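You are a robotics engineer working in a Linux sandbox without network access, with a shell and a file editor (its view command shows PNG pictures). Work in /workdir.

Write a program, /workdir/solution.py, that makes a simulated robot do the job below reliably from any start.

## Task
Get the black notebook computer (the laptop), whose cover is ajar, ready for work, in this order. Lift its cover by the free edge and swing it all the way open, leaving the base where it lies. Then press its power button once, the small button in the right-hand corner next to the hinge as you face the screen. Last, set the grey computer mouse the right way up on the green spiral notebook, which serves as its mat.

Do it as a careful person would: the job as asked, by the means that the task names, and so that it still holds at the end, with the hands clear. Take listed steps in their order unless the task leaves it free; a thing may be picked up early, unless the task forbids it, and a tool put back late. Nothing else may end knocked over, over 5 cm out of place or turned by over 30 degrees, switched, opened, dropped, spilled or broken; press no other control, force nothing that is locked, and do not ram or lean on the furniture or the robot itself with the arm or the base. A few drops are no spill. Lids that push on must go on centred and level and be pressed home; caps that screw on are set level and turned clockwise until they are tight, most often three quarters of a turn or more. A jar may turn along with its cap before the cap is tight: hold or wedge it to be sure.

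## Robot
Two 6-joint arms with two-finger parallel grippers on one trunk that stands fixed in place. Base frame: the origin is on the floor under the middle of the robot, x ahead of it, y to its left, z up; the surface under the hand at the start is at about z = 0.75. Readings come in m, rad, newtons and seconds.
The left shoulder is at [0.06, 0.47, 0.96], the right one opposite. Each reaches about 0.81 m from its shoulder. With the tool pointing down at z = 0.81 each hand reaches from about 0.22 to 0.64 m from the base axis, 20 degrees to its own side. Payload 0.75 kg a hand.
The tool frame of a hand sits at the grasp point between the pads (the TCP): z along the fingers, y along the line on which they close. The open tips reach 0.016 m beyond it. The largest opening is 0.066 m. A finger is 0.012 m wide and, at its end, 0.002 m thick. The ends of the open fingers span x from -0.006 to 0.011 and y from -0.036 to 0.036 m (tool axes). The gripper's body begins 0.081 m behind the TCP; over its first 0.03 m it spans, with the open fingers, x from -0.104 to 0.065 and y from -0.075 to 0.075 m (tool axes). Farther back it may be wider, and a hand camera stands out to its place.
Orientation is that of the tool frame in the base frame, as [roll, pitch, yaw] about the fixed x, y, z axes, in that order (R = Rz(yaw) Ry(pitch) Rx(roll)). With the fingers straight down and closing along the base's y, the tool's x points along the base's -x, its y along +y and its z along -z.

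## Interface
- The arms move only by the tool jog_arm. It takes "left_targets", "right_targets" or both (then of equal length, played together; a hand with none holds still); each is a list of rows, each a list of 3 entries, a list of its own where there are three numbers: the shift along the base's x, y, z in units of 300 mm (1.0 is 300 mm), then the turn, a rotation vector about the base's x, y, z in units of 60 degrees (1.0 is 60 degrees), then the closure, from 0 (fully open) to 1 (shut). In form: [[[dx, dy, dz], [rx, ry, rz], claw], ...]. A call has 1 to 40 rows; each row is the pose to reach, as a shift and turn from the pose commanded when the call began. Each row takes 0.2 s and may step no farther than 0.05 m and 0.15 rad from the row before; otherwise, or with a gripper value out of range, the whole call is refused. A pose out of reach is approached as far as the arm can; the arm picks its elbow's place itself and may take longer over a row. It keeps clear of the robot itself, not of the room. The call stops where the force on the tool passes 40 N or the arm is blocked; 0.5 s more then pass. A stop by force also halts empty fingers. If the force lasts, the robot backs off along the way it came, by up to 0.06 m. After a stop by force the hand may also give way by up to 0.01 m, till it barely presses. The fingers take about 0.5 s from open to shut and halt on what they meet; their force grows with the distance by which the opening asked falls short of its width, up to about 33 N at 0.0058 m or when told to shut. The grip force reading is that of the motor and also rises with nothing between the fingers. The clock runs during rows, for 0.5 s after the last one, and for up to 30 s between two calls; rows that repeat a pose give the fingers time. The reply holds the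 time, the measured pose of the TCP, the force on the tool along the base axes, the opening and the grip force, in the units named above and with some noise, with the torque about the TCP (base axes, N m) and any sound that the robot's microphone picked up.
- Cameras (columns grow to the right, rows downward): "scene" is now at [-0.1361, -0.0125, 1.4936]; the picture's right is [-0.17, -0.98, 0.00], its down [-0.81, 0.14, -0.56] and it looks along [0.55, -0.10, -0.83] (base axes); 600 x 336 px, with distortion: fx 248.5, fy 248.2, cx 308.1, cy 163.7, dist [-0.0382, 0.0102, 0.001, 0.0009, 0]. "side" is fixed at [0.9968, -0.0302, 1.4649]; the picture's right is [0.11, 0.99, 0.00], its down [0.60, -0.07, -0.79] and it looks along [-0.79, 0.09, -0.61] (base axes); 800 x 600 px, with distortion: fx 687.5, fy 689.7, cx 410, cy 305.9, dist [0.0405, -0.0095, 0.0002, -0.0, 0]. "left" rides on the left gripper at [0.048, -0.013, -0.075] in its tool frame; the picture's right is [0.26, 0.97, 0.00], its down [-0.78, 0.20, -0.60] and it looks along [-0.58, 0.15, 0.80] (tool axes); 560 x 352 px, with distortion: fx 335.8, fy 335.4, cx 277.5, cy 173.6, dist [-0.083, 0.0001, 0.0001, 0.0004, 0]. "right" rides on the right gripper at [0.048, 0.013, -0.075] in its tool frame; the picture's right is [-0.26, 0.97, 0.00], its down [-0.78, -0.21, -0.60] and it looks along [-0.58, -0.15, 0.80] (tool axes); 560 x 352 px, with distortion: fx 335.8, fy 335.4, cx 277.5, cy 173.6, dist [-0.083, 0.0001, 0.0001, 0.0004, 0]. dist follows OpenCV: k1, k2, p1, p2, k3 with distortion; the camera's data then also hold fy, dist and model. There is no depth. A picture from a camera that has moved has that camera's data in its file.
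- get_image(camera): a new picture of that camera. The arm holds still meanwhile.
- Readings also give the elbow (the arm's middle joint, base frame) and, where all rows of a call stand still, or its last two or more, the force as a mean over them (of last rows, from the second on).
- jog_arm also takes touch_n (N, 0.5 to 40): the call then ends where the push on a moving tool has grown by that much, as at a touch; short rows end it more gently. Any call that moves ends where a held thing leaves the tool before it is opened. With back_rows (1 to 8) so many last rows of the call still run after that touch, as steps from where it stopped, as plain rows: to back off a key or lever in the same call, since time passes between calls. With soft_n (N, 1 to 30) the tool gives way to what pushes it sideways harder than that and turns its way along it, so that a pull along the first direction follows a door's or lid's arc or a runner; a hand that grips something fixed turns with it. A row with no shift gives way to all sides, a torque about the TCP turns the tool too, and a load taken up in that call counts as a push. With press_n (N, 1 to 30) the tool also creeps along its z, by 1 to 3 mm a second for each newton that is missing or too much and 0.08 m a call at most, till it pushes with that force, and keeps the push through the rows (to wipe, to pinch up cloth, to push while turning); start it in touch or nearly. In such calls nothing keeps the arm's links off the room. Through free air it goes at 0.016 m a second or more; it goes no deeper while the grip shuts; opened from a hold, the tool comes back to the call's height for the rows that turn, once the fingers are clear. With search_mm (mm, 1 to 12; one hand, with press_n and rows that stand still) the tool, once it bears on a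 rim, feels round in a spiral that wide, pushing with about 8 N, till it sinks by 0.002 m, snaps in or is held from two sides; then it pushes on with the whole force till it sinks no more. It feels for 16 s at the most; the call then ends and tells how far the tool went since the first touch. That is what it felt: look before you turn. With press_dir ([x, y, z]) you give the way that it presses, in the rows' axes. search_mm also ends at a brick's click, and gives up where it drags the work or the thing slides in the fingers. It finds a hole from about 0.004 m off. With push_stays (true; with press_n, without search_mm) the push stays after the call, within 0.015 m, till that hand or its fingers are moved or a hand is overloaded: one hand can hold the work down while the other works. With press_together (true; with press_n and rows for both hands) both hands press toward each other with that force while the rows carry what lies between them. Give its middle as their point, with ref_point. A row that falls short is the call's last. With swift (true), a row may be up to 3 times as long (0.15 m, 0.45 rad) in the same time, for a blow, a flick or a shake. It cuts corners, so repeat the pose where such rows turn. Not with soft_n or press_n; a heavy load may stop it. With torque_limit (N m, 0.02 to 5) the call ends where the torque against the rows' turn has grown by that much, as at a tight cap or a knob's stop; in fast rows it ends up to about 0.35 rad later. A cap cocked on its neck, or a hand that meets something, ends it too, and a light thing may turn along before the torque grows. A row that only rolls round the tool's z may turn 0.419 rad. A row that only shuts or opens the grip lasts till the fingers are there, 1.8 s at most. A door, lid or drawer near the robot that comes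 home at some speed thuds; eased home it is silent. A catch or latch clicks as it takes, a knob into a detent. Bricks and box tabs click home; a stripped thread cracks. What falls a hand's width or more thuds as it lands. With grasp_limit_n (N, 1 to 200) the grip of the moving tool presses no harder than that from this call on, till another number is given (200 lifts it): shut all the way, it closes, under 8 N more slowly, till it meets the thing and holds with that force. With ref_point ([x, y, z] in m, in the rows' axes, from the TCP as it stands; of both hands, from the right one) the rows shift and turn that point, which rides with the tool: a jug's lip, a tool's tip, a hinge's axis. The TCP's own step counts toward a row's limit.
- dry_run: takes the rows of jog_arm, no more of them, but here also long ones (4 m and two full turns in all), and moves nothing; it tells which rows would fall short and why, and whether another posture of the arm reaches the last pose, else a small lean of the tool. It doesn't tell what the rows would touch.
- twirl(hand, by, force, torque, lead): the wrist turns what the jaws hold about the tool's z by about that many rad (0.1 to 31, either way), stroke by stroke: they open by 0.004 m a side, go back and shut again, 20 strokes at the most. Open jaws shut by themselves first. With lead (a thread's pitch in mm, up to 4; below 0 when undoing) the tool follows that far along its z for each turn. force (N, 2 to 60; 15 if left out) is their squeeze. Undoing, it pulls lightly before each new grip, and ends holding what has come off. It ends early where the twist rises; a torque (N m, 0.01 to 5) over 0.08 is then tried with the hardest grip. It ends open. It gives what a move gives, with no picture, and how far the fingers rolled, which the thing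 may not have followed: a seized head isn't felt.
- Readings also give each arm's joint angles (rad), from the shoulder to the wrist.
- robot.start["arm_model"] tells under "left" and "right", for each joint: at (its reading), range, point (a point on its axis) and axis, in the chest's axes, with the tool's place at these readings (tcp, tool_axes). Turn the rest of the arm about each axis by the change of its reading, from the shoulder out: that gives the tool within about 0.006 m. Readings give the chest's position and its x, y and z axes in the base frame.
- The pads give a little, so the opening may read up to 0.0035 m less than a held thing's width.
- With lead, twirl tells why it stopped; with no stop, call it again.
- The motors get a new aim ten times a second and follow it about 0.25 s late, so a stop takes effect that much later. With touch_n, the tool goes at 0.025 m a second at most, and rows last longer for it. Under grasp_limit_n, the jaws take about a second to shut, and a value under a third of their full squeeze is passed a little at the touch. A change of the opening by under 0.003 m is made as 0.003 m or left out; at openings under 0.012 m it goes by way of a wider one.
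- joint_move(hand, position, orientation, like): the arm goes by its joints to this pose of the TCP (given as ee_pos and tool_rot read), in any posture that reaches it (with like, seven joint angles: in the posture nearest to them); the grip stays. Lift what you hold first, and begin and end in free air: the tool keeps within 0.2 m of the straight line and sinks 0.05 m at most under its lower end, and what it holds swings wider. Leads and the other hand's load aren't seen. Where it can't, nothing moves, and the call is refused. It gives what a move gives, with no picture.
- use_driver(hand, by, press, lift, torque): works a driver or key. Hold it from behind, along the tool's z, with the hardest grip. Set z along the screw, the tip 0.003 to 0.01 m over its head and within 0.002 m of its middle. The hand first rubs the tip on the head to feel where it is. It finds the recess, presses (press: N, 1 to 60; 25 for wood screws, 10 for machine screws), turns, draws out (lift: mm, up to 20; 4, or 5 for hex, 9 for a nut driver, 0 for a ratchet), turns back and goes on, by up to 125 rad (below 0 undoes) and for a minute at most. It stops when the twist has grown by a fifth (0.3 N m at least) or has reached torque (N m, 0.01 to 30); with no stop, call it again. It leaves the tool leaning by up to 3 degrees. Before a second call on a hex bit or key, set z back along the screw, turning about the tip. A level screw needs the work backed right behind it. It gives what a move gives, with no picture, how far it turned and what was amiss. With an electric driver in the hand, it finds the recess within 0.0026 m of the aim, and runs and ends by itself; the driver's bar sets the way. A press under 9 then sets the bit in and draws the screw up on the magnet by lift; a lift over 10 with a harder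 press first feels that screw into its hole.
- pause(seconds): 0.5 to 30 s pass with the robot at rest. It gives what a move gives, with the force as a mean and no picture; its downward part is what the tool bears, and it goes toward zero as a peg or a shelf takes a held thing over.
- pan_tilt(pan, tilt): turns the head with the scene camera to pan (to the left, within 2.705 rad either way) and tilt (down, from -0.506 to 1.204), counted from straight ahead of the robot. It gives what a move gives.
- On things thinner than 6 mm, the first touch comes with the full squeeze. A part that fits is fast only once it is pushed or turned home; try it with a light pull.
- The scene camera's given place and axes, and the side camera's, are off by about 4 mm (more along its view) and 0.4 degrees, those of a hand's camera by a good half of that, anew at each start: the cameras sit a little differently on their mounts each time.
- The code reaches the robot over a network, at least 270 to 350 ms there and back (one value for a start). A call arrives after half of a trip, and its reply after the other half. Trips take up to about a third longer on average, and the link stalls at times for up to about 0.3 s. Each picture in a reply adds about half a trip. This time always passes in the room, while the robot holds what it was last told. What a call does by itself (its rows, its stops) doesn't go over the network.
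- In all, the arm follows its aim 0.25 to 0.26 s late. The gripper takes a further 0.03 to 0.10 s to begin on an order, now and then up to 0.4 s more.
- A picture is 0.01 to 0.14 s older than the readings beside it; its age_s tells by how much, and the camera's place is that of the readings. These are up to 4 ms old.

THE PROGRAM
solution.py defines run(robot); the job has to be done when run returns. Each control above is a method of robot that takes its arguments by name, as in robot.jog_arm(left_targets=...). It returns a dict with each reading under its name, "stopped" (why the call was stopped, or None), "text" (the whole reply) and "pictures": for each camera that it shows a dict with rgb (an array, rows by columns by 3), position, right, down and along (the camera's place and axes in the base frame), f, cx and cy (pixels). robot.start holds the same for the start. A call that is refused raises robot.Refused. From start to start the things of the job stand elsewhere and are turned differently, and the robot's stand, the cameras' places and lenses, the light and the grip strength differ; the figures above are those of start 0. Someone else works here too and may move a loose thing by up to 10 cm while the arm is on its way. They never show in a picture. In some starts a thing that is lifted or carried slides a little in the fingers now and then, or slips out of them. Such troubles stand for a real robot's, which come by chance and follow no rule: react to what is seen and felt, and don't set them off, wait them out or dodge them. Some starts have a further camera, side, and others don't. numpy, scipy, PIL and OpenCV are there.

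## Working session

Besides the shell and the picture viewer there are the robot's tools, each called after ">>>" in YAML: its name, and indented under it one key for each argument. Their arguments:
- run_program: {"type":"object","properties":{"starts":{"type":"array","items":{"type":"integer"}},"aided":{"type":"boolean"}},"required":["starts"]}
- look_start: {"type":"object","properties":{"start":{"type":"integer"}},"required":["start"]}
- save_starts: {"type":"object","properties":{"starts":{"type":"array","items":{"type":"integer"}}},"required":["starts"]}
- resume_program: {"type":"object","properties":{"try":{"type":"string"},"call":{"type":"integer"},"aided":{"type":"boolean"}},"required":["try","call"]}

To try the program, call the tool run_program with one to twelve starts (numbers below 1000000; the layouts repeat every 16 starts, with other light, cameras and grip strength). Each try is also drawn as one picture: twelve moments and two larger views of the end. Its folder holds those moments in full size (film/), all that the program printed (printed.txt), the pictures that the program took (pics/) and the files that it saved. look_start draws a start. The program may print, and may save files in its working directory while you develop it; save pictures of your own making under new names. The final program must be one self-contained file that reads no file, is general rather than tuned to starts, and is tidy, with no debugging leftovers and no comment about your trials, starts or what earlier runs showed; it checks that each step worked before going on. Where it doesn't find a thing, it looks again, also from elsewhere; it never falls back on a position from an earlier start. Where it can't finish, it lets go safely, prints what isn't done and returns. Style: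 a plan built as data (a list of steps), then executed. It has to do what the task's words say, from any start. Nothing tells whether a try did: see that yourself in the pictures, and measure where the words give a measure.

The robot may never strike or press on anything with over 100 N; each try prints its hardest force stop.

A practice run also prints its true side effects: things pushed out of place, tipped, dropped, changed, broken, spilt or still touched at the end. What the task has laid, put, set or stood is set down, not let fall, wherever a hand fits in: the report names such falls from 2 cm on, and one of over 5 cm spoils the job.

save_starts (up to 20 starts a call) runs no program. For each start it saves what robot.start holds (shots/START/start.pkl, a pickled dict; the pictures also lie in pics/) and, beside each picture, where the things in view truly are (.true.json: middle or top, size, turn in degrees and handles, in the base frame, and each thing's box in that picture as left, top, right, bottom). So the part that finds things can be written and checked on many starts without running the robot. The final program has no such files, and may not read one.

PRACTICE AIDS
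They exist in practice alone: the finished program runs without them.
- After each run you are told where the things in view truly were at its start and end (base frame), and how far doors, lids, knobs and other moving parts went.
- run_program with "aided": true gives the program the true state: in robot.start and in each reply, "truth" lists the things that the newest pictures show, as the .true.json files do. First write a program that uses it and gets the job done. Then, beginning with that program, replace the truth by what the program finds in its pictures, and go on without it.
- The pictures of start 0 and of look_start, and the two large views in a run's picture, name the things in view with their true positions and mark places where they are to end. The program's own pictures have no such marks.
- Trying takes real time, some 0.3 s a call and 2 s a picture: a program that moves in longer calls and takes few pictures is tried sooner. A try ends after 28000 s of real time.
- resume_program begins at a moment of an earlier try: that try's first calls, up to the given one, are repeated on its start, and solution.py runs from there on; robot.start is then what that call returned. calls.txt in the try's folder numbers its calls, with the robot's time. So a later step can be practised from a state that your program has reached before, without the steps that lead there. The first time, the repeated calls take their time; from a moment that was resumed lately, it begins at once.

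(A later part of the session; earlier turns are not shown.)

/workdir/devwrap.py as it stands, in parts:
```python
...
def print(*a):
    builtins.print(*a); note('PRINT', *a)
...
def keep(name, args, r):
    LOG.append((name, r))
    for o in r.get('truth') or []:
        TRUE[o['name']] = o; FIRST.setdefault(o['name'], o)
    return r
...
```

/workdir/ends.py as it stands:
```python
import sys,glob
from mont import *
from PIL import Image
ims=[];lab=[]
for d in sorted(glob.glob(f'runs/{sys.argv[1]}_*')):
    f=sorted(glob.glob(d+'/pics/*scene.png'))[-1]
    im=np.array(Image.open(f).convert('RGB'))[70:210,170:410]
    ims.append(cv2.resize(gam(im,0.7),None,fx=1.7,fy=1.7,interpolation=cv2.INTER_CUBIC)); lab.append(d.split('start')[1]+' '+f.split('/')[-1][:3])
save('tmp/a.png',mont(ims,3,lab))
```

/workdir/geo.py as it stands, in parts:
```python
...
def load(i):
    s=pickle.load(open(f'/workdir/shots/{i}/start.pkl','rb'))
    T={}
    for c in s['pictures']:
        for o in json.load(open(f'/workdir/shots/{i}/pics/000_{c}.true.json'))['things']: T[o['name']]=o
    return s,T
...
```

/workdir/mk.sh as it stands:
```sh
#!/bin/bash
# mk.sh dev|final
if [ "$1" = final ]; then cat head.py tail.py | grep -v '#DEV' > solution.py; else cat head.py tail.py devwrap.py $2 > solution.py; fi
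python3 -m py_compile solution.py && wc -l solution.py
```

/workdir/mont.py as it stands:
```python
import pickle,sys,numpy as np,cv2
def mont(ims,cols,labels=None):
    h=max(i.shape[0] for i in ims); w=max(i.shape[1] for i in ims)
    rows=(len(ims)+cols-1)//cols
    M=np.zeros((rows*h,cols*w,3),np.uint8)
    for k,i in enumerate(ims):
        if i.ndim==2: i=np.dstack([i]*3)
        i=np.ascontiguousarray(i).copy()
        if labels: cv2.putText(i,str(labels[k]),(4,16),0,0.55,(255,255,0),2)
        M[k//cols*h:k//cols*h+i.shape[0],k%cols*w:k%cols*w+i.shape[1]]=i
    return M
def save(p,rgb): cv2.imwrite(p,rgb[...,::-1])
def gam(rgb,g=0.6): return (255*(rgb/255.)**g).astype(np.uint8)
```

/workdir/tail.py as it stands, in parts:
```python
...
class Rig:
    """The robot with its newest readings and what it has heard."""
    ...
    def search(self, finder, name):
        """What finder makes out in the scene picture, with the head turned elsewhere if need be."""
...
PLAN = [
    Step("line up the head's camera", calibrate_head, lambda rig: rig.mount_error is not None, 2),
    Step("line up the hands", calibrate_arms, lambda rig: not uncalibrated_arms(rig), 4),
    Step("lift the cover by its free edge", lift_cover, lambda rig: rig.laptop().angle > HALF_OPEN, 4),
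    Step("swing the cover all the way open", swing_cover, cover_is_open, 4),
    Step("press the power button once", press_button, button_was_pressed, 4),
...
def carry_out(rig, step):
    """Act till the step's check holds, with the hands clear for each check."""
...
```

View /workdir/tmp/a.png

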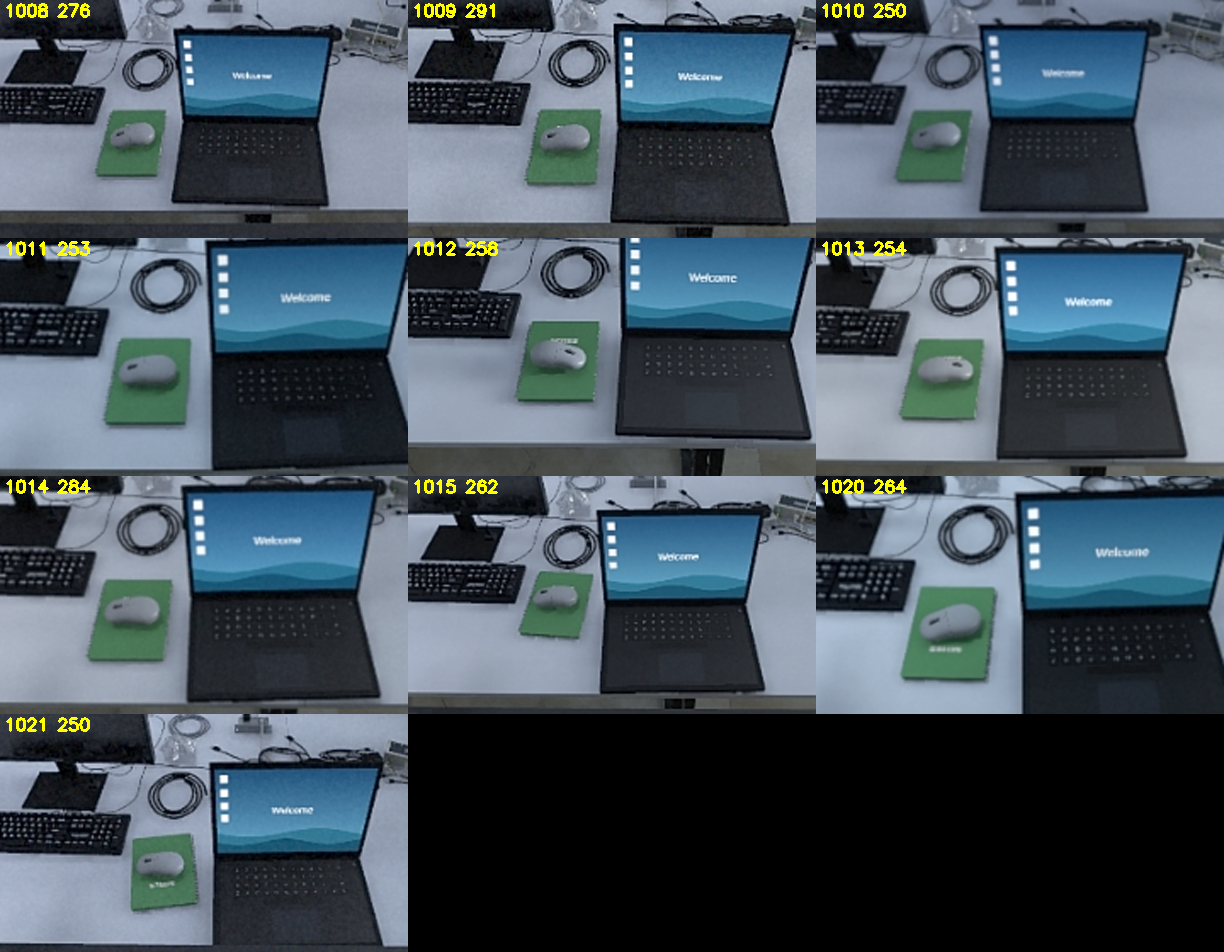

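>>> run_program:
  starts: [1016,1017,1018,1019,1022,1023]

```text
start 1016: the program ran to its end; ended at 401 s after 250 calls; force stops 1, the hardest at 40 N; side effects: none; picture: runs/046_start1016/film.png
truly, at the start (base frame, m): laptop lid middle [0.382, -0.08, 0.813], turned to 19.9 degrees (shut 0.0, open 105.0); computer mouse middle [0.295, 0.2, 0.769], turned 0.0 degrees; notebook middle [0.459, 0.221, 0.756], turned 96.0 degrees; laptop middle [0.375, -0.08, 0.76], turned 90.0 degrees
truly, at the end (base frame, m): laptop lid middle [0.525, -0.074, 0.887], turned to 105.0 degrees (shut 0.0, open 105.0); laptop power button middle [0.479, -0.235, 0.766], slid to -0.0 (shut 0.0, open 0.002); computer mouse middle [0.455, 0.226, 0.782], turned 1.0 degrees; notebook middle [0.459, 0.221, 0.756], turned 96.0 degrees; Left key middle [0.527, 0.467, 0.772], slid to -0.0 (shut 0.0, open 0.004); Down key middle [0.526, 0.448, 0.772], slid to -0.0 (shut 0.0, open 0.004); right Ctrl key middle [0.527, 0.493, 0.772], slid to -0.0 (shut 0.0, open 0.004); Right key middle [0.526, 0.43, 0.772], slid to -0.0 (shut 0.0, open 0.004); Menu key middle [0.528, 0.516, 0.772], slid to -0.0 (shut 0.0, open 0.004); number pad 0 key middle [0.525, 0.397, 0.772], slid to -0.0 (shut 0.0, open 0.004); Fn key middle [0.529, 0.539, 0.772], slid to -0.0 (shut 0.0, open 0.004); number pad dot key middle [0.524, 0.369, 0.772], slid to -0.0 (shut 0.0, open 0.004); Up key middle [0.545, 0.448, 0.772], slid to -0.0 (shut 0.0, open 0.004); right Alt key middle [0.529, 0.563, 0.772], slid to -0.0 (shut 0.0, open 0.004); right Shift key middle [0.547, 0.506, 0.772], slid to -0.0 (shut 0.0, open 0.004); number pad 1 key middle [0.544, 0.406, 0.772], slid to -0.0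 (shut 0.0, open 0.004)
truly, parts that move: laptop lid turns from 0 (shut) to 105 (open) degrees: 19.9 at the start, 19.8 to 105 on the way, 105 at the end; Left key slides from 0 (shut) to 4 (open) mm: -0 at the start, -0 to -0 on the way, -0 at the end; Down key slides from 0 (shut) to 4 (open) mm: -0 at the start, -0 to -0 on the way, -0 at the end; Right key slides from 0 (shut) to 4 (open) mm: -0 at the start, -0 to -0 on the way, -0 at the end; right Ctrl key slides from 0 (shut) to 4 (open) mm: -0 at the start, -0 to -0 on the way, -0 at the end; Menu key slides from 0 (shut) to 4 (open) mm: -0 at the start, -0 to -0 on the way, -0 at the end; number pad 0 key slides from 0 (shut) to 4 (open) mm: -0 at the start, -0 to -0 on the way, -0 at the end; Fn key slides from 0 (shut) to 4 (open) mm: -0 at the start, -0 to -0 on the way, -0 at the end
Trying to swing the cover all the way open: stopped in row 2 (right hand): the arm was blocked (hand on something outside); the commanded pose is now the measured one.
Trying to press the power button once: stopped in row 1 (right hand): the force on the tool passed its limit at 40 N (the readings are from after the stop); the commanded pose is now the measured one.
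All steps are done.

start 1017: the program ran to its end; ended at 346 s after 218 calls; force stops 0; side effects: none; picture: runs/046_start1017/film.png
truly, at the start (base frame, m): laptop lid middle [0.382, -0.08, 0.813], turned to 19.9 degrees (shut 0.0, open 105.0); computer mouse middle [0.283, 0.224, 0.769], turned 7.0 degrees; notebook middle [0.44, 0.203, 0.756], turned 90.0 degrees; laptop middle [0.375, -0.08, 0.76], turned 90.0 degrees
truly, at the end (base frame, m): laptop lid middle [0.528, -0.083, 0.887], turned to 105.0 degrees (shut 0.0, open 105.0); laptop power button middle [0.471, -0.24, 0.766], slid to -0.0 (shut 0.0, open 0.002); computer mouse middle [0.443, 0.204, 0.782], turned 8.0 degrees; notebook middle [0.44, 0.203, 0.756], turned 90.0 degrees; Right key middle [0.526, 0.43, 0.772], slid to -0.0 (shut 0.0, open 0.004); right Ctrl key middle [0.527, 0.493, 0.772], slid to -0.0 (shut 0.0, open 0.004); Menu key middle [0.528, 0.516, 0.772], slid to -0.0 (shut 0.0, open 0.004); number pad 0 key middle [0.525, 0.397, 0.772], slid to -0.0 (shut 0.0, open 0.004); Fn key middle [0.529, 0.54, 0.772], slid to -0.0 (shut 0.0, open 0.004); right Alt key middle [0.529, 0.563, 0.772], slid to -0.0 (shut 0.0, open 0.004); right Shift key middle [0.546, 0.506, 0.772], slid to -0.0 (shut 0.0, open 0.004); number pad Enter key middle [0.533, 0.35, 0.772], slid to -0.0 (shut 0.0, open 0.004); Enter key middle [0.565, 0.501, 0.772], slid to -0.0 (shut 0.0, open 0.004); End key middle [0.582, 0.447, 0.772], slid to -0.0 (shut 0.0, open 0.004); PgDn key middle [0.582, 0.428, 0.772], slid to -0.0 (shut 0.0, open 0.004); backslash key middle [0.584, 0.494, 0.772], slid to -0.0 (shut 0.0, open 0.004)
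truly, parts that move: laptop lid turns from 0 (shut) to 105 (open) degrees: 19.9 at the start, 19.7 to 105 on the way, 105 at the end; Right key slides from 0 (shut) to 4 (open) mm: -0 at the start, -0 to -0 on the way, -0 at the end; right Ctrl key slides from 0 (shut) to 4 (open) mm: -0 at the start, -0 to -0 on the way, -0 at the end; Menu key slides from 0 (shut) to 4 (open) mm: -0 at the start, -0 to -0 on the way, -0 at the end; number pad 0 key slides from 0 (shut) to 4 (open) mm: -0 at the start, -0 to -0 on the way, -0 at the end; Fn key slides from 0 (shut) to 4 (open) mm: -0 at the start, -0 to -0 on the way, -0 at the end; number pad dot key slides from 0 (shut) to 4 (open) mm: -0 at the start, -0 to -0 on the way, -0 at the end; right Shift key slides from 0 (shut) to 4 (open) mm: -0 at the start, -0 to -0 on the way, -0 at the end
All steps are done.

start 1018: the program ran to its end; ended at 370 s after 229 calls; force stops 0; side effects: none; picture: runs/046_start1018/film.png
truly, at the start (base frame, m): laptop lid middle [0.382, -0.08, 0.813], turned to 20.0 degrees (shut 0.0, open 105.0); computer mouse middle [0.295, 0.2, 0.769], turned 0.0 degrees; notebook middle [0.462, 0.215, 0.756], turned -102.0 degrees; laptop middle [0.375, -0.08, 0.76], turned 90.0 degrees
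truly, at the end (base frame, m): laptop lid middle [0.526, -0.081, 0.887], turned to 105.0 degrees (shut 0.0, open 105.0); laptop power button middle [0.472, -0.239, 0.766], slid to -0.0 (shut 0.0, open 0.002); computer mouse middle [0.464, 0.208, 0.782], turned 2.0 degrees; notebook middle [0.462, 0.215, 0.756], turned -102.0 degrees; Left key middle [0.527, 0.467, 0.772], slid to -0.0 (shut 0.0, open 0.004); Down key middle [0.526, 0.448, 0.772], slid to -0.0 (shut 0.0, open 0.004); right Ctrl key middle [0.527, 0.493, 0.772], slid to -0.0 (shut 0.0, open 0.004); Right key middle [0.526, 0.43, 0.772], slid to -0.0 (shut 0.0, open 0.004); Menu key middle [0.528, 0.516, 0.772], slid to -0.0 (shut 0.0, open 0.004); number pad 0 key middle [0.525, 0.397, 0.772], slid to -0.0 (shut 0.0, open 0.004); Fn key middle [0.529, 0.54, 0.772], slid to -0.0 (shut 0.0, open 0.004); Up key middle [0.545, 0.448, 0.772], slid to -0.0 (shut 0.0, open 0.004); number pad dot key middle [0.524, 0.369, 0.772], slid to -0.0 (shut 0.0, open 0.004); right Alt key middle [0.529, 0.563, 0.772], slid to -0.0 (shut 0.0, open 0.004); right Shift key middle [0.546, 0.506, 0.772], slid to -0.0 (shut 0.0, open 0.004); number pad Enter key middle [0.533, 0.35, 0.772], slid to -0.0 (shut 0.0, open 0.004)
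truly, parts that move: laptop lid turns from 0 (shut) to 105 (open) degrees: 20 at the start, 19.8 to 105 on the way, 105 at the end; Left key slides from 0 (shut) to 4 (open) mm: -0 at the start, -0 to -0 on the way, -0 at the end; Down key slides from 0 (shut) to 4 (open) mm: -0 at the start, -0 to -0 on the way, -0 at the end; right Ctrl key slides from 0 (shut) to 4 (open) mm: -0 at the start, -0 to -0 on the way, -0 at the end; Right key slides from 0 (shut) to 4 (open) mm: -0 at the start, -0 to -0 on the way, -0 at the end; Menu key slides from 0 (shut) to 4 (open) mm: -0 at the start, -0 to -0 on the way, -0 at the end; number pad 0 key slides from 0 (shut) to 4 (open) mm: -0 at the start, -0 to -0 on the way, -0 at the end; Fn key slides from 0 (shut) to 4 (open) mm: -0 at the start, -0 to -0 on the way, -0 at the end
All steps are done.

start 1019: the program ran to its end; ended at 366 s after 198 calls; force stops 0; side effects: none; picture: runs/046_start1019/film.png
truly, at the start (base frame, m): laptop lid middle [0.382, -0.08, 0.813], turned to 20.0 degrees (shut 0.0, open 105.0); computer mouse middle [0.295, 0.2, 0.769], turned 0.0 degrees; notebook middle [0.471, 0.2, 0.756], turned 90.0 degrees; laptop middle [0.375, -0.08, 0.76], turned 90.0 degrees
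truly, at the end (base frame, m): laptop lid middle [0.45, -0.095, 0.88], turned to 65.0 degrees (shut 0.0, open 105.0); laptop power button middle [0.479, -0.253, 0.766], slid to -0.0 (shut 0.0, open 0.002); computer mouse middle [0.295, 0.2, 0.769], turned 0.0 degrees; notebook middle [0.471, 0.2, 0.756], turned 90.0 degrees; Left key middle [0.527, 0.467, 0.772], slid to -0.0 (shut 0.0, open 0.004); Down key middle [0.526, 0.448, 0.772], slid to -0.0 (shut 0.0, open 0.004); right Ctrl key middle [0.527, 0.493, 0.772], slid to -0.0 (shut 0.0, open 0.004); Right key middle [0.526, 0.43, 0.772], slid to -0.0 (shut 0.0, open 0.004); number pad 0 key middle [0.525, 0.397, 0.772], slid to -0.0 (shut 0.0, open 0.004); Up key middle [0.545, 0.448, 0.772], slid to -0.0 (shut 0.0, open 0.004); number pad dot key middle [0.524, 0.369, 0.772], slid to -0.0 (shut 0.0, open 0.004); right Alt key middle [0.529, 0.563, 0.772], slid to -0.0 (shut 0.0, open 0.004); right Shift key middle [0.546, 0.506, 0.772], slid to -0.0 (shut 0.0, open 0.004); number pad 1 key middle [0.544, 0.406, 0.772], slid to -0.0 (shut 0.0, open 0.004); number pad 2 key middle [0.543, 0.387, 0.772], slid to -0.0 (shut 0.0, open 0.004); number pad Enter key middle [0.533, 0.35, 0.772], slid to -0.0 (shut 0.0, open 0.004)
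truly, parts that move: laptop lid turns from 0 (shut) to 105 (open) degrees: 20 at the start, 19.8 to 65.1 on the way, 65 at the end; Left key slides from 0 (shut) to 4 (open) mm: -0 at the start, -0 to -0 on the way, -0 at the end; Down key slides from 0 (shut) to 4 (open) mm: -0 at the start, -0 to -0 on the way, -0 at the end; right Ctrl key slides from 0 (shut) to 4 (open) mm: -0 at the start, -0 to -0 on the way, -0 at the end; Right key slides from 0 (shut) to 4 (open) mm: -0 at the start, -0 to -0 on the way, -0 at the end; Menu key slides from 0 (shut) to 4 (open) mm: -0 at the start, -0 to -0 on the way, -0 at the end; number pad 0 key slides from 0 (shut) to 4 (open) mm: -0 at the start, -0 to -0 on the way, -0 at the end; Fn key slides from 0 (shut) to 4 (open) mm: -0 at the start, -0 to -0 on the way, -0 at the end
Trying to swing the cover all the way open: stopped in row 5 (right hand): the arm was blocked (hand on something outside); the commanded pose is now the measured one.
Trying to swing the cover all the way open: stopped in row 5 (right hand): the arm was blocked (hand on something outside); the commanded pose is now the measured one.
Trying to swing the cover all the way open: stopped in row 5 (right hand): the arm was blocked (hand on something outside); the commanded pose is now the measured one.
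Trying to swing the cover all the way open: stopped in row 5 (right hand): the arm was blocked (hand on something outside); the commanded pose is now the measured one.
Not done: swing the cover all the way open; press the power button once; set the mouse on the notebook; leave the cover all the way open.

start 1022: the program ran to its end; ended at 355 s after 222 calls; force stops 0; side effects: none; picture: runs/046_start1022/film.png
truly, at the start (base frame, m): laptop lid middle [0.382, -0.08, 0.813], turned to 20.0 degrees (shut 0.0, open 105.0); computer mouse middle [0.277, 0.212, 0.769], turned -177.0 degrees; notebook middle [0.445, 0.22, 0.756], turned -90.0 degrees; laptop middle [0.375, -0.08, 0.76], turned 90.0 degrees
truly, at the end (base frame, m): laptop lid middle [0.533, -0.083, 0.887], turned to 105.0 degrees (shut 0.0, open 105.0); laptop power button middle [0.471, -0.238, 0.766], slid to -0.0 (shut 0.0, open 0.002); computer mouse middle [0.448, 0.212, 0.782], turned -177.0 degrees; notebook middle [0.445, 0.22, 0.756], turned -90.0 degrees; Left key middle [0.527, 0.467, 0.772], slid to -0.0 (shut 0.0, open 0.004); Down key middle [0.526, 0.448, 0.772], slid to -0.0 (shut 0.0, open 0.004); Right key middle [0.526, 0.43, 0.772], slid to -0.0 (shut 0.0, open 0.004); right Ctrl key middle [0.527, 0.493, 0.772], slid to -0.0 (shut 0.0, open 0.004); Menu key middle [0.528, 0.516, 0.772], slid to -0.0 (shut 0.0, open 0.004); number pad 0 key middle [0.525, 0.397, 0.772], slid to -0.0 (shut 0.0, open 0.004); Fn key middle [0.529, 0.54, 0.772], slid to -0.0 (shut 0.0, open 0.004); number pad dot key middle [0.524, 0.369, 0.772], slid to -0.0 (shut 0.0, open 0.004); Up key middle [0.545, 0.448, 0.772], slid to -0.0 (shut 0.0, open 0.004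); right Alt key middle [0.529, 0.563, 0.772], slid to -0.0 (shut 0.0, open 0.004); right Shift key middle [0.546, 0.506, 0.772], slid to -0.0 (shut 0.0, open 0.004); number pad 1 key middle [0.544, 0.406, 0.772], slid to -0.0 (shut 0.0, open 0.004)
truly, parts that move: laptop lid turns from 0 (shut) to 105 (open) degrees: 20 at the start, 19.8 to 105 on the way, 105 at the end; Left key slides from 0 (shut) to 4 (open) mm: -0 at the start, -0 to -0 on the way, -0 at the end; Down key slides from 0 (shut) to 4 (open) mm: -0 at the start, -0 to -0 on the way, -0 at the end; Right key slides from 0 (shut) to 4 (open) mm: -0 at the start, -0 to -0 on the way, -0 at the end; right Ctrl key slides from 0 (shut) to 4 (open) mm: -0 at the start, -0 to -0 on the way, -0 at the end; Menu key slides from 0 (shut) to 4 (open) mm: -0 at the start, -0 to -0 on the way, -0 at the end; number pad 0 key slides from 0 (shut) to 4 (open) mm: -0 at the start, -0 to -0 on the way, -0 at the end; Fn key slides from 0 (shut) to 4 (open) mm: -0 at the start, -0 to -0 on the way, -0 at the end
Trying to swing the cover all the way open: stopped in row 1 (right hand): the arm was blocked (hand on something outside); the commanded pose is now the measured one.
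All steps are done.

start 1023: the program ran to its end; ended at 356 s after 221 calls; force stops 0; side effects: none; picture: runs/046_start1023/film.png
truly, at the start (base frame, m): laptop lid middle [0.382, -0.03, 0.813], turned to 20.0 degrees (shut 0.0, open 105.0); computer mouse middle [0.287, 0.228, 0.769], turned 1.0 degrees; notebook middle [0.445, 0.27, 0.756], turned -90.0 degrees; laptop middle [0.375, -0.03, 0.76], turned 90.0 degrees
truly, at the end (base frame, m): laptop lid middle [0.533, -0.037, 0.887], turned to 105.0 degrees (shut 0.0, open 105.0); laptop power button middle [0.476, -0.194, 0.766], slid to -0.0 (shut 0.0, open 0.002); computer mouse middle [0.447, 0.267, 0.782], turned 6.0 degrees; notebook middle [0.445, 0.27, 0.756], turned -90.0 degrees; number pad 0 key middle [0.525, 0.447, 0.772], slid to -0.0 (shut 0.0, open 0.004); Right key middle [0.526, 0.48, 0.772], slid to -0.0 (shut 0.0, open 0.004); Down key middle [0.526, 0.498, 0.772], slid to -0.0 (shut 0.0, open 0.004); number pad dot key middle [0.524, 0.419, 0.772], slid to -0.0 (shut 0.0, open 0.004); Left key middle [0.527, 0.517, 0.772], slid to -0.0 (shut 0.0, open 0.004); right Ctrl key middle [0.527, 0.543, 0.772], slid to -0.0 (shut 0.0, open 0.004); number pad Enter key middle [0.533, 0.4, 0.772], slid to -0.0 (shut 0.0, open 0.004); number pad 1 key middle [0.544, 0.456, 0.772], slid to -0.0 (shut 0.0, open 0.004); number pad 2 key middle [0.543, 0.437, 0.772], slid to -0.0 (shut 0.0, open 0.004); Up key middle [0.545, 0.498, 0.772], slid to -0.0 (shut 0.0, open 0.004); number pad 3 key middle [0.543, 0.419, 0.772], slid to -0.0 (shut 0.0, open 0.004); Menu key middle [0.528, 0.566, 0.772], slid to -0.0 (shut 0.0, open 0.004)
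truly, parts that move: laptop lid turns from 0 (shut) to 105 (open) degrees: 20 at the start, 19.8 to 105 on the way, 105 at the end; number pad 0 key slides from 0 (shut) to 4 (open) mm: -0 at the start, -0 to -0 on the way, -0 at the end; Right key slides from 0 (shut) to 4 (open) mm: -0 at the start, -0 to -0 on the way, -0 at the end; Down key slides from 0 (shut) to 4 (open) mm: -0 at the start, -0 to -0 on the way, -0 at the end; number pad dot key slides from 0 (shut) to 4 (open) mm: -0 at the start, -0 to -0 on the way, -0 at the end; Left key slides from 0 (shut) to 4 (open) mm: -0 at the start, -0 to -0 on the way, -0 at the end; right Ctrl key slides from 0 (shut) to 4 (open) mm: -0 at the start, -0 to -0 on the way, -0 at the end; number pad Enter key slides from 0 (shut) to 4 (open) mm: -0 at the start, -0 to -0 on the way, -0 at the end
All steps are done.
```

```bash
cd /workdir && for s in 1009 1011; do echo -n "$s: "; awk '{c=substr($4,1,3); if(c!=p){if(p)printf "%s%d ",p,n; n=0; p=c} n++} END{print p n}' runs/045_start$s/calls.txt | cut -c150-; done; python3 ends.py 046; cmp solution.py solution_final_v7.py && echo same
```

```text
1009:  jog8 get1 joi1 jog30 joi1 jog4 joi1 jog1 get3 joi1 jog6 joi1 jog20 joi1 jog6 joi1 jog1 get4 joi1 jog1 get1 jog1 get1 jog1 get1 jog1 get1 jog15 joi1 jog1 pau1 get3 joi1 jog1 get1 jog1 get1 jog1 get1 jog1 get1 jog9 joi1 jog1 pau1 get4 joi1 jog1 get1 dry1 jog1 get1 dry1 jog1 get1 dry1 jog34 get1 jog28 joi1 get3
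1011:  jog7 get1 joi1 jog28 joi1 jog4 joi1 jog1 get3 joi1 jog6 joi1 jog21 joi1 jog6 joi1 jog1 get4 joi1 jog1 get1 jog1 get1 jog1 get1 jog1 get1 jog8 joi1 jog1 pau1 get4 joi1 jog1 get1 dry1 jog1 get1 dry1 jog1 get1 dry1 jog34 get1 jog26 joi1 get3
same
```

View /workdir/tmp/a.png

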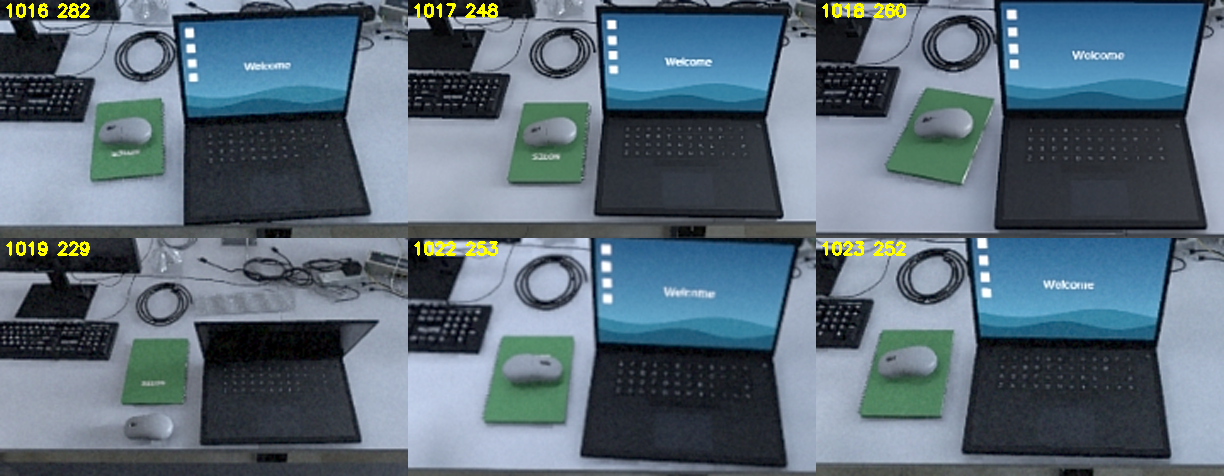

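```bash
cd /workdir && sed -i 's/    LOG.append((name, r))/    LOG.append((name, dict(r, args=args)))/' devwrap.py && cat > e22.py <<'E'
def real_run(robot):
    rig = Rig(robot)
    for step in PLAN[:-2]:
        if not carry_out(rig, step._replace(attempts=2)): break
E
./mk.sh dev e22.py; cat > t38.py <<'E'
# right hand's rotation error (commanded vs read) and reading while it pins
import pickle,sys,glob,numpy as np
from scipy.spatial.transform import Rotation as R
for d in sorted(glob.glob(f'runs/{sys.argv[1]}*')):
    L=pickle.load(open(d+'/log.pkl','rb')); cmd=None; out=[]
    for i,(n,r) in enumerate(L):
        a=r['args']
        if n=='joint_move' and a['hand']=='right': cmd=R.from_euler('xyz',a['orientation']); p=np.array(a['position'])
        if n=='jog_arm' and 'right_targets' in a: cmd=R.from_rotvec(np.radians(60)*np.array(a['right_targets'][-1][1]))*cmd; p=p+.3*np.array(a['right_targets'][-1][0])
        if n in('jog_arm','joint_move'):
            m=R.from_euler('xyz',r['right_tool_rot'])
            if 'still pressing' in r['text'] or r['stopped']:
                l=(p-r['right_ee_pos'])*1000
                out.append(f"{np.degrees((cmd*m.inv()).magnitude()):.1f}/{np.hypot(*l[:2]):.0f}/{r['right_contact_force'][2]:.0f}"+(' STOP\n' if r['stopped'] else ''))
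            if r['stopped']: cmd=m; p=np.array(r['right_ee_pos'])
    print(d[5:],' '.join(out))
E
```

```text
1081 solution.py
```

>>> run_program:
  starts: [1019,1016,1009]
  aided: true

```text
start 1019: the program ran to its end; ended at 308 s after 170 calls; force stops 0; side effects: none; picture: runs/047_start1019/film.png
truly, at the start (base frame, m): laptop lid middle [0.382, -0.08, 0.813], turned to 20.0 degrees (shut 0.0, open 105.0); computer mouse middle [0.295, 0.2, 0.769], turned 0.0 degrees; notebook middle [0.471, 0.2, 0.756], turned 90.0 degrees; laptop middle [0.375, -0.08, 0.76], turned 90.0 degrees
truly, at the end (base frame, m): laptop lid middle [0.427, -0.088, 0.867], turned to 53.1 degrees (shut 0.0, open 105.0); laptop power button middle [0.477, -0.246, 0.766], slid to -0.0 (shut 0.0, open 0.002); computer mouse middle [0.295, 0.2, 0.769], turned 0.0 degrees; notebook middle [0.471, 0.2, 0.756], turned 90.0 degrees; Left key middle [0.527, 0.467, 0.772], slid to -0.0 (shut 0.0, open 0.004); Down key middle [0.526, 0.448, 0.772], slid to -0.0 (shut 0.0, open 0.004); right Ctrl key middle [0.527, 0.493, 0.772], slid to -0.0 (shut 0.0, open 0.004); Right key middle [0.526, 0.43, 0.772], slid to -0.0 (shut 0.0, open 0.004); Menu key middle [0.528, 0.516, 0.772], slid to -0.0 (shut 0.0, open 0.004); number pad 0 key middle [0.525, 0.397, 0.772], slid to -0.0 (shut 0.0, open 0.004); Up key middle [0.545, 0.448, 0.772], slid to -0.0 (shut 0.0, open 0.004); number pad dot key middle [0.524, 0.369, 0.772], slid to -0.0 (shut 0.0, open 0.004); right Shift key middle [0.546, 0.506, 0.772], slid to -0.0 (shut 0.0, open 0.004); number pad 1 key middle [0.544, 0.406, 0.772], slid to -0.0 (shut 0.0, open 0.004); number pad 2 key middle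 [0.543, 0.387, 0.772], slid to -0.0 (shut 0.0, open 0.004); number pad Enter key middle [0.533, 0.35, 0.772], slid to -0.0 (shut 0.0, open 0.004)
truly, parts that move: laptop lid turns from 0 (shut) to 105 (open) degrees: 20 at the start, 19.8 to 53.2 on the way, 53.1 at the end; Left key slides from 0 (shut) to 4 (open) mm: -0 at the start, -0 to -0 on the way, -0 at the end; Down key slides from 0 (shut) to 4 (open) mm: -0 at the start, -0 to -0 on the way, -0 at the end; right Ctrl key slides from 0 (shut) to 4 (open) mm: -0 at the start, -0 to -0 on the way, -0 at the end; Right key slides from 0 (shut) to 4 (open) mm: -0 at the start, -0 to -0 on the way, -0 at the end; Menu key slides from 0 (shut) to 4 (open) mm: -0 at the start, -0 to -0 on the way, -0 at the end; number pad 0 key slides from 0 (shut) to 4 (open) mm: -0 at the start, -0 to -0 on the way, -0 at the end; Fn key slides from 0 (shut) to 4 (open) mm: -0 at the start, -0 to -0 on the way, -0 at the end
Trying to lift the cover by its free edge: stopped in row 4 (left hand): the held thing left the tool; the commanded pose is now the measured one.
Trying to swing the cover all the way open: stopped in row 4 (right hand): the arm was blocked (hand on something outside); the commanded pose is now the measured one.
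Trying to swing the cover all the way open: stopped in row 5 (right hand): the arm was blocked (hand on something outside); the commanded pose is now the measured one.

start 1016: the program ran to its end; ended at 296 s after 179 calls; force stops 1, the hardest at 40 N; side effects: none; picture: runs/047_start1016/film.png
truly, at the start (base frame, m): laptop lid middle [0.382, -0.08, 0.813], turned to 19.9 degrees (shut 0.0, open 105.0); computer mouse middle [0.295, 0.2, 0.769], turned 0.0 degrees; notebook middle [0.459, 0.221, 0.756], turned 96.0 degrees; laptop middle [0.375, -0.08, 0.76], turned 90.0 degrees
truly, at the end (base frame, m): laptop lid middle [0.526, -0.077, 0.887], turned to 105.0 degrees (shut 0.0, open 105.0); laptop power button middle [0.477, -0.237, 0.766], slid to -0.0 (shut 0.0, open 0.002); computer mouse middle [0.295, 0.2, 0.769], turned 0.0 degrees; notebook middle [0.459, 0.221, 0.756], turned 96.0 degrees; Left key middle [0.527, 0.467, 0.772], slid to -0.0 (shut 0.0, open 0.004); Down key middle [0.526, 0.448, 0.772], slid to -0.0 (shut 0.0, open 0.004); right Ctrl key middle [0.527, 0.493, 0.772], slid to -0.0 (shut 0.0, open 0.004); Right key middle [0.526, 0.43, 0.772], slid to -0.0 (shut 0.0, open 0.004); Menu key middle [0.528, 0.516, 0.772], slid to -0.0 (shut 0.0, open 0.004); number pad 0 key middle [0.525, 0.397, 0.772], slid to -0.0 (shut 0.0, open 0.004); Fn key middle [0.529, 0.539, 0.772], slid to -0.0 (shut 0.0, open 0.004); number pad dot key middle [0.524, 0.369, 0.772], slid to -0.0 (shut 0.0, open 0.004); Up key middle [0.545, 0.448, 0.772], slid to -0.0 (shut 0.0, open 0.004); right Alt key middle [0.529, 0.563, 0.772], slid to -0.0 (shut 0.0, open 0.004); right Shift key middle [0.547, 0.506, 0.772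], slid to -0.0 (shut 0.0, open 0.004); number pad 1 key middle [0.544, 0.406, 0.772], slid to -0.0 (shut 0.0, open 0.004)
truly, parts that move: laptop lid turns from 0 (shut) to 105 (open) degrees: 19.9 at the start, 19.7 to 105 on the way, 105 at the end; Left key slides from 0 (shut) to 4 (open) mm: -0 at the start, -0 to -0 on the way, -0 at the end; Down key slides from 0 (shut) to 4 (open) mm: -0 at the start, -0 to -0 on the way, -0 at the end; Right key slides from 0 (shut) to 4 (open) mm: -0 at the start, -0 to -0 on the way, -0 at the end; right Ctrl key slides from 0 (shut) to 4 (open) mm: -0 at the start, -0 to -0 on the way, -0 at the end; Menu key slides from 0 (shut) to 4 (open) mm: -0 at the start, -0 to -0 on the way, -0 at the end; number pad 0 key slides from 0 (shut) to 4 (open) mm: -0 at the start, -0 to -0 on the way, -0 at the end; Fn key slides from 0 (shut) to 4 (open) mm: -0 at the start, -0 to -0 on the way, -0 at the end
Trying to swing the cover all the way open: stopped in row 1 (right hand): the arm was blocked (hand on something outside); the commanded pose is now the measured one.
Trying to press the power button once: stopped in row 1 (right hand): the force on the tool passed its limit at 40 N (the readings are from after the stop); the commanded pose is now the measured one.

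start 1009: the program ran to its end; ended at 259 s after 151 calls; force stops 0; side effects: none; picture: runs/047_start1009/film.png
truly, at the start (base frame, m): laptop lid middle [0.382, -0.13, 0.813], turned to 19.9 degrees (shut 0.0, open 105.0); computer mouse middle [0.293, 0.272, 0.769], turned 3.0 degrees; notebook middle [0.445, 0.17, 0.756], turned -90.0 degrees; laptop middle [0.375, -0.13, 0.76], turned 90.0 degrees
truly, at the end (base frame, m): laptop lid middle [0.524, -0.127, 0.887], turned to 105.0 degrees (shut 0.0, open 105.0); laptop power button middle [0.474, -0.286, 0.766], slid to -0.0 (shut 0.0, open 0.002); computer mouse middle [0.293, 0.272, 0.769], turned 3.0 degrees; notebook middle [0.445, 0.17, 0.756], turned -90.0 degrees; Menu key middle [0.528, 0.466, 0.772], slid to -0.0 (shut 0.0, open 0.004); right Ctrl key middle [0.527, 0.443, 0.772], slid to -0.0 (shut 0.0, open 0.004); Fn key middle [0.529, 0.49, 0.772], slid to -0.0 (shut 0.0, open 0.004); Left key middle [0.527, 0.417, 0.772], slid to -0.0 (shut 0.0, open 0.004); right Alt key middle [0.529, 0.513, 0.772], slid to -0.0 (shut 0.0, open 0.004); Down key middle [0.526, 0.398, 0.772], slid to -0.0 (shut 0.0, open 0.004); Right key middle [0.526, 0.38, 0.772], slid to -0.0 (shut 0.0, open 0.004); right Shift key middle [0.546, 0.456, 0.772], slid to -0.0 (shut 0.0, open 0.004); slash key middle [0.547, 0.491, 0.772], slid to -0.0 (shut 0.0, open 0.004); Up key middle [0.545, 0.398, 0.772], slid to -0.0 (shut 0.0, open 0.004); number pad 0 key middle [0.525, 0.347, 0.772], slid to -0.0 (shut 0.0, open 0.004); Space key middle [0.531, 0.583, 0.772], slid to -0.0 (shut 0.0, open 0.004)
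truly, parts that move: laptop lid turns from 0 (shut) to 105 (open) degrees: 19.9 at the start, 19.6 to 105 on the way, 105 at the end; Menu key slides from 0 (shut) to 4 (open) mm: -0 at the start, -0 to -0 on the way, -0 at the end; right Ctrl key slides from 0 (shut) to 4 (open) mm: -0 at the start, -0 to -0 on the way, -0 at the end; Fn key slides from 0 (shut) to 4 (open) mm: -0 at the start, -0 to -0 on the way, -0 at the end; Left key slides from 0 (shut) to 4 (open) mm: -0 at the start, -0 to -0 on the way, -0 at the end; right Alt key slides from 0 (shut) to 4 (open) mm: -0 at the start, -0 to -0 on the way, -0 at the end; Down key slides from 0 (shut) to 4 (open) mm: -0 at the start, -0 to -0 on the way, -0 at the end; Right key slides from 0 (shut) to 4 (open) mm: -0 at the start, -0 to -0 on the way, -0 at the end
```

```bash
cd /workdir && python3 t38.py 047
```

```text
047_start1009 1.1/4/23 2.6/18/23 2.6/17/23 2.6/18/22 2.6/18/23 2.6/18/22 2.6/18/23 2.6/18/22 2.7/18/22 2.7/18/21 2.8/18/23 2.8/18/22 2.8/18/24 2.9/18/24 3.1/18/21 3.5/19/22 3.6/20/26
047_start1016 0.8/3/22 2.3/16/20 2.4/16/22 2.3/16/22 2.3/16/21 2.4/16/22 2.4/16/20 2.6/17/28 2.8/17/21 2.9/17/22 2.9/17/23 2.9/17/23 2.9/17/22 2.9/17/23 3.0/17/23 3.0/17/23 3.4/19/19 3.5/19/27 STOP
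 2.6/10/1 STOP

047_start1019 1.8/3/3 STOP
 1.2/5/22 2.7/18/22 2.7/18/21 2.7/18/22 2.7/18/21 2.7/18/22 2.9/18/18 3.2/19/22 STOP
 1.0/4/22 2.8/18/23 2.8/18/21 2.8/18/21 2.8/18/22 2.8/18/22 3.0/18/19 3.2/19/22 STOP
```

```bash
cd /workdir && awk '/swing the cover/{p=1} p' runs/047_start1019/out.txt | grep -E 'swing_cov|push_to' | head -5 | cut -c1-170; awk '/press the power/{p=1} p' runs/047_start1016/out.txt | grep -v -E 'withdraw|reach|enter' | cut -c1-100 | head -48;  python3 - <<'E'
import pickle
L=pickle.load(open('/workdir/runs/047_start1016/log.pkl','rb'))
print({tuple(o['centre']) for n,r in L[-70:] for o in r.get('truth') or [] if 'power' in o['name']})
E
```

```text
120 r swing_cov [304 1 784] e [3 6 -19] 2 lag [-2 -4 21] F [-0 -2 22] w 0 | lid 47.0 [7 -4 0] -1.1
121 r swing_cov [303 1 783] e [15 -0 -0] 2 lag [-2 -5 21] F [11 4 22] w 0 | lid 47.0 [7 -4 0] -1.1 right hand out of reach, approached as far as the arm can: row 11 (row 
126 l push_to_s [379 12 961] e [-17 -3 -22] 4 lag [18 1 27] F [-21 24 -8] w 66 | lid 47.0 [8 -5 0] -1.7 R [304 1 783] [11 4 18]
127 l push_to_s [386 12 967] e [-11 -3 -17] 3 lag [29 4 44] F [3 -3 1] w 66 | lid 49.5 [9 -5 0] -1.7 R [304 2 783] [10 0 22] stops so far: 1 stopped in row 4 (right hand)
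128 r swing_cov [304 2 783] e [-8 -0 -0] 1 lag [8 0 0] F [-4 -17 25] w 0 | lid 49.5 [9 -5 0] -1.7 stops so far: 1
   #123 ===== press the power button once 0
   #124 laptop [491.5 -77 0.8 106.4] 0.355 ERR [-1.5 3 -0.3 1.4]
   #127 camera [-1.5 -1.9 -0.9]
128 r press_but [441 -237 837] e [1 -2 -1] 0 lag [6 4 7] F [-10 -8 3] w 30 | lid 105.0 [0 0 0] 1.1 s
   #129 button [470.6 -237.1 768] 0.89
130 r press_but [451 -237 822] e [0 1 1] 0 lag [6 4 6] F [-12 -7 5] w 30 | lid 105.0 [0 0 0] 1.1 sto
   #131 button [470.8 -236.9 768] 0.9
132 r press_but [460 -238 806] e [-0 -1 0] 0 lag [6 4 6] F [-11 -7 5] w 30 | lid 105.0 [0 0 0] 1.1 s
   #133 button [470.6 -237.5 768] 0.86
134 r press_but [467 -238 794] e [0 -0 0] 0 lag [6 4 6] F [-10 -7 5] w 30 | lid 105.0 [0 0 0] 1.1 st
135 r press_but [468 -237 794] e [1 1 -0] 0 lag [5 3 6] F [-10 -9 4] w 0 | lid 105.0 [0 0 0] 1.1 sto
137 r bear_down [470 -237 791] e [3 0 3] 1 lag [2 3 3] F [-1 -1 6] w 0 | lid 105.0 [0 0 0] 1.1 stops
138 r bear_down [470 -237 785] e [1 0 1] 0 lag [1 2 2] F [-2 -0 6] w 0 | lid 105.0 [0 0 0] 1.1 stops
139 r bear_down [471 -236 784] e [4 2 5] 1 lag [-3 0 -2] F [2 2 7] w 0 | lid 105.0 [0 0 0] 1.1 stops
140 r bear_down [472 -236 784] e [1 0 6] 0 lag [-3 0 -8] F [-1 1 16] w 0 | lid 105.0 [0 0 0] 1.1 sto
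141 r bear_down [474 -234 783] e [2 1 6] 1 lag [-5 -1 -14] F [-8 -6 26] w 0 | lid 105.0 [1 1 0] 1.1 
142 r bear_down [475 -234 783] e [1 1 4] 0 lag [-6 -2 -18] F [-8 -3 27] w 0 | lid 105.0 [2 2 0] 1.7 
143 r bear_down [476 -233 783] e [1 1 4] 1 lag [-8 -3 -22] F [-11 -6 29] w 0 | lid 105.0 [2 3 0] 1.7
144 r bear_down [477 -230 784] e [0 2 3] 0 lag [-8 -5 -25] F [-2 -2 1] w 0 | lid 105.0 [3 2 0] 2.3 s
   #150 PRINT Trying to press the power button once: stopped in row 1 (right hand): the force on the
   #152 laptop [495.7 -75.2 1.8 105.5] 0.361 ERR [0.7 2.8 0.1 0.5]
   #152 blue 0.0
   #154 laptop [495.7 -75.1 1.8 105.7] 0.366 ERR [0.7 2.9 0.1 0.7]
   #154 blue 0.0
   #154 ===== press the power button once 1
   #155 laptop [495.8 -75 1.8 105.8] 0.365 ERR [0.8 3 0.1 0.8]
   #158 camera [-1.2 -2 -0.7]
159 r press_but [448 -235 838] e [0 -1 -1] 0 lag [6 4 5] F [-11 -8 4] w 30 | lid 105.0 [2 2 0] 1.7 s
   #160 button [474.9 -235.9 768] 0.9
161 r press_but [456 -237 821] e [1 -0 -1] 0 lag [6 4 6] F [-11 -8 4] w 30 | lid 105.0 [2 2 0] 1.7 s
   #162 button [475.1 -235.7 768] 0.9
163 r press_but [463 -237 806] e [-1 -1 0] 0 lag [7 4 6] F [-11 -8 4] w 30 | lid 105.0 [2 2 0] 1.7 s
   #164 button [474.9 -235.9 768] 0.87
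165 r press_but [471 -235 794] e [-0 1 0] 1 lag [7 3 5] F [-11 -7 6] w 30 | lid 105.0 [2 2 0] 1.7 st
166 r press_but [472 -234 794] e [1 1 -0] 1 lag [6 2 6] F [-13 -9 3] w 0 | lid 105.0 [2 2 0] 1.7 sto
168 r bear_down [474 -235 789] e [3 1 2] 0 lag [3 1 4] F [-3 -2 6] w 0 | lid 105.0 [2 2 0] 1.7 stops
169 r bear_down [475 -235 786] e [4 1 3] 1 lag [-1 -0 1] F [4 4 4] w 0 | lid 105.0 [2 2 0] 1.7 stops
170 r bear_down [474 -236 784] e [3 0 4] 1 lag [-4 -0 -3] F [-0 -0 8] w 0 | lid 105.0 [2 2 0] 1.7 he
   #179 laptop [495.6 -75.1 1.8 105.5] 0.327 ERR [0.6 2.9 0.1 0.5]
   #179 blue 0.48
{(0.82, -0.273, 0.779), (0.833, -0.326, 0.763), (0.477, -0.237, 0.766), (0.472, -0.239, 0.766)}
```

```bash
cd /workdir && cat > t39.py <<'E'
import re,glob,sys,numpy as np
for d in sorted(glob.glob('runs/0*')):
    if int(d[5:8])<int(sys.argv[1]): continue
    try: O=open(d+'/out.txt').read()
    except: continue
    for seg in O.split('===== ')[1:]:
        if not seg.startswith('press'): continue
        g=lambda p,l:np.array(re.search(p+r' \[(.*?)\]',l).group(1).split(),float)
        ls=[l for l in seg.split('\n') if ' r bear_down' in l]
        if not ls: continue
        b=g('button',[l for l in seg.split('\n') if ' button [' in l][-1])
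        print(d[5:].replace('_start','/'),' '.join('%d,%d'%tuple(np.round(g('bear_down',l)-b+[2,0,0])[:2]) for l in ls[:5]),'F',int(g(' F',ls[-1])[2]),'' if 'click' in ls[-1] else 'MISS',end=' | ')
E
python3 t39.py 30; grep -m1 'r swing_cov.*out of reach' runs/047_start1019/out.txt | cut -c100-420; grep -c 'r swing_cov.*out of reach' runs/04[347]*/out.txt | grep -v ':0'
cat > solution.py <<'E'
import numpy as np
def run(robot):
    P=dict(press_dir=[0,0,-1],push_stays=True)
    def show(t,r): print(t,np.round(np.array(r['right_ee_pos'])*1000),np.round(r['right_contact_force']),(r['stopped'] or '')[:50], 'OOR' if 'out of reach' in r['text'] else '')
    def left(): return robot.jog_arm(left_targets=[[[0,0,0.002*k],[0,0,0],0] for k in range(1,5)])
    def right(dx,n,**k): return robot.jog_arm(right_targets=[[[dx/300*min(i/4,1),0,0],[0,0,0],1] for i in range(1,9)],press_n=n,**P)
    for n in (20,22,24,27,30):
        r=right(0,n); show(f'press {n}',r); r=left() if not r['stopped'] else r
        if r['stopped']: show(' left',r); break
    show('back',right(0,18))
    for k in range(1,9):
        r=right(-4,18); show(f'pull {4*k}',r); r=left() if not r['stopped'] else r
        if r['stopped']: show(' left',r); break
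E
```

```text
030/140 -1,0 -1,1 -1,1 F 14  | 030/156 -2,0 0,0 0,0 F 11  | 030/160 -2,-1 -2,-1 -1,0 F 13  | 030/161 -2,1 -1,-1 F 8  | 030/162 -1,1 0,-1 -1,0 F 7  | 030/163 0,1 -2,-1 1,0 F 13  | 030/164 0,-1 0,0 0,0 F 10  | 030/166 0,0 0,2 -2,2 F 7  | 037/1001 0,-1 1,0 F 10  | 037/2002 -1,1 0,1 F 8  | 037/2012 1,1 1,1 1,1 F 11  | 037/2013 0,0 0,1 -1,1 F 10  | 037/2014 -2,-1 1,0 2,0 F 12  | 044/125 -1,-1 -1,-1 1,0 F 12  | 044/3004 0,0 1,0 0,0 F 13  | 044/3005 -1,0 0,0 0,-1 F 12  | 044/3007 0,1 F 8  | 044/3008 0,0 0,3 1,4 F 9  | 044/3009 0,2 1,2 -1,2 0,2 F 12  | 044/3011 0,2 1,2 3,2 F 15  | 044/3012 0,0 1,0 -1,-2 -1,-2 F 16  | 047/1009 -1,0 1,1 0,1 F 7  | 047/1016 1,0 1,0 2,2 3,2 5,4 F 1 MISS | 047/1016 1,1 2,1 1,0 F 8  | right hand out of reach, approached as far as the arm can: row 11 (row 11: the arm would meet the robot's body; short by 0.0 m and 0.0 rad)
runs/044_start3008/out.txt:1
runs/047_start1019/out.txt:1
```

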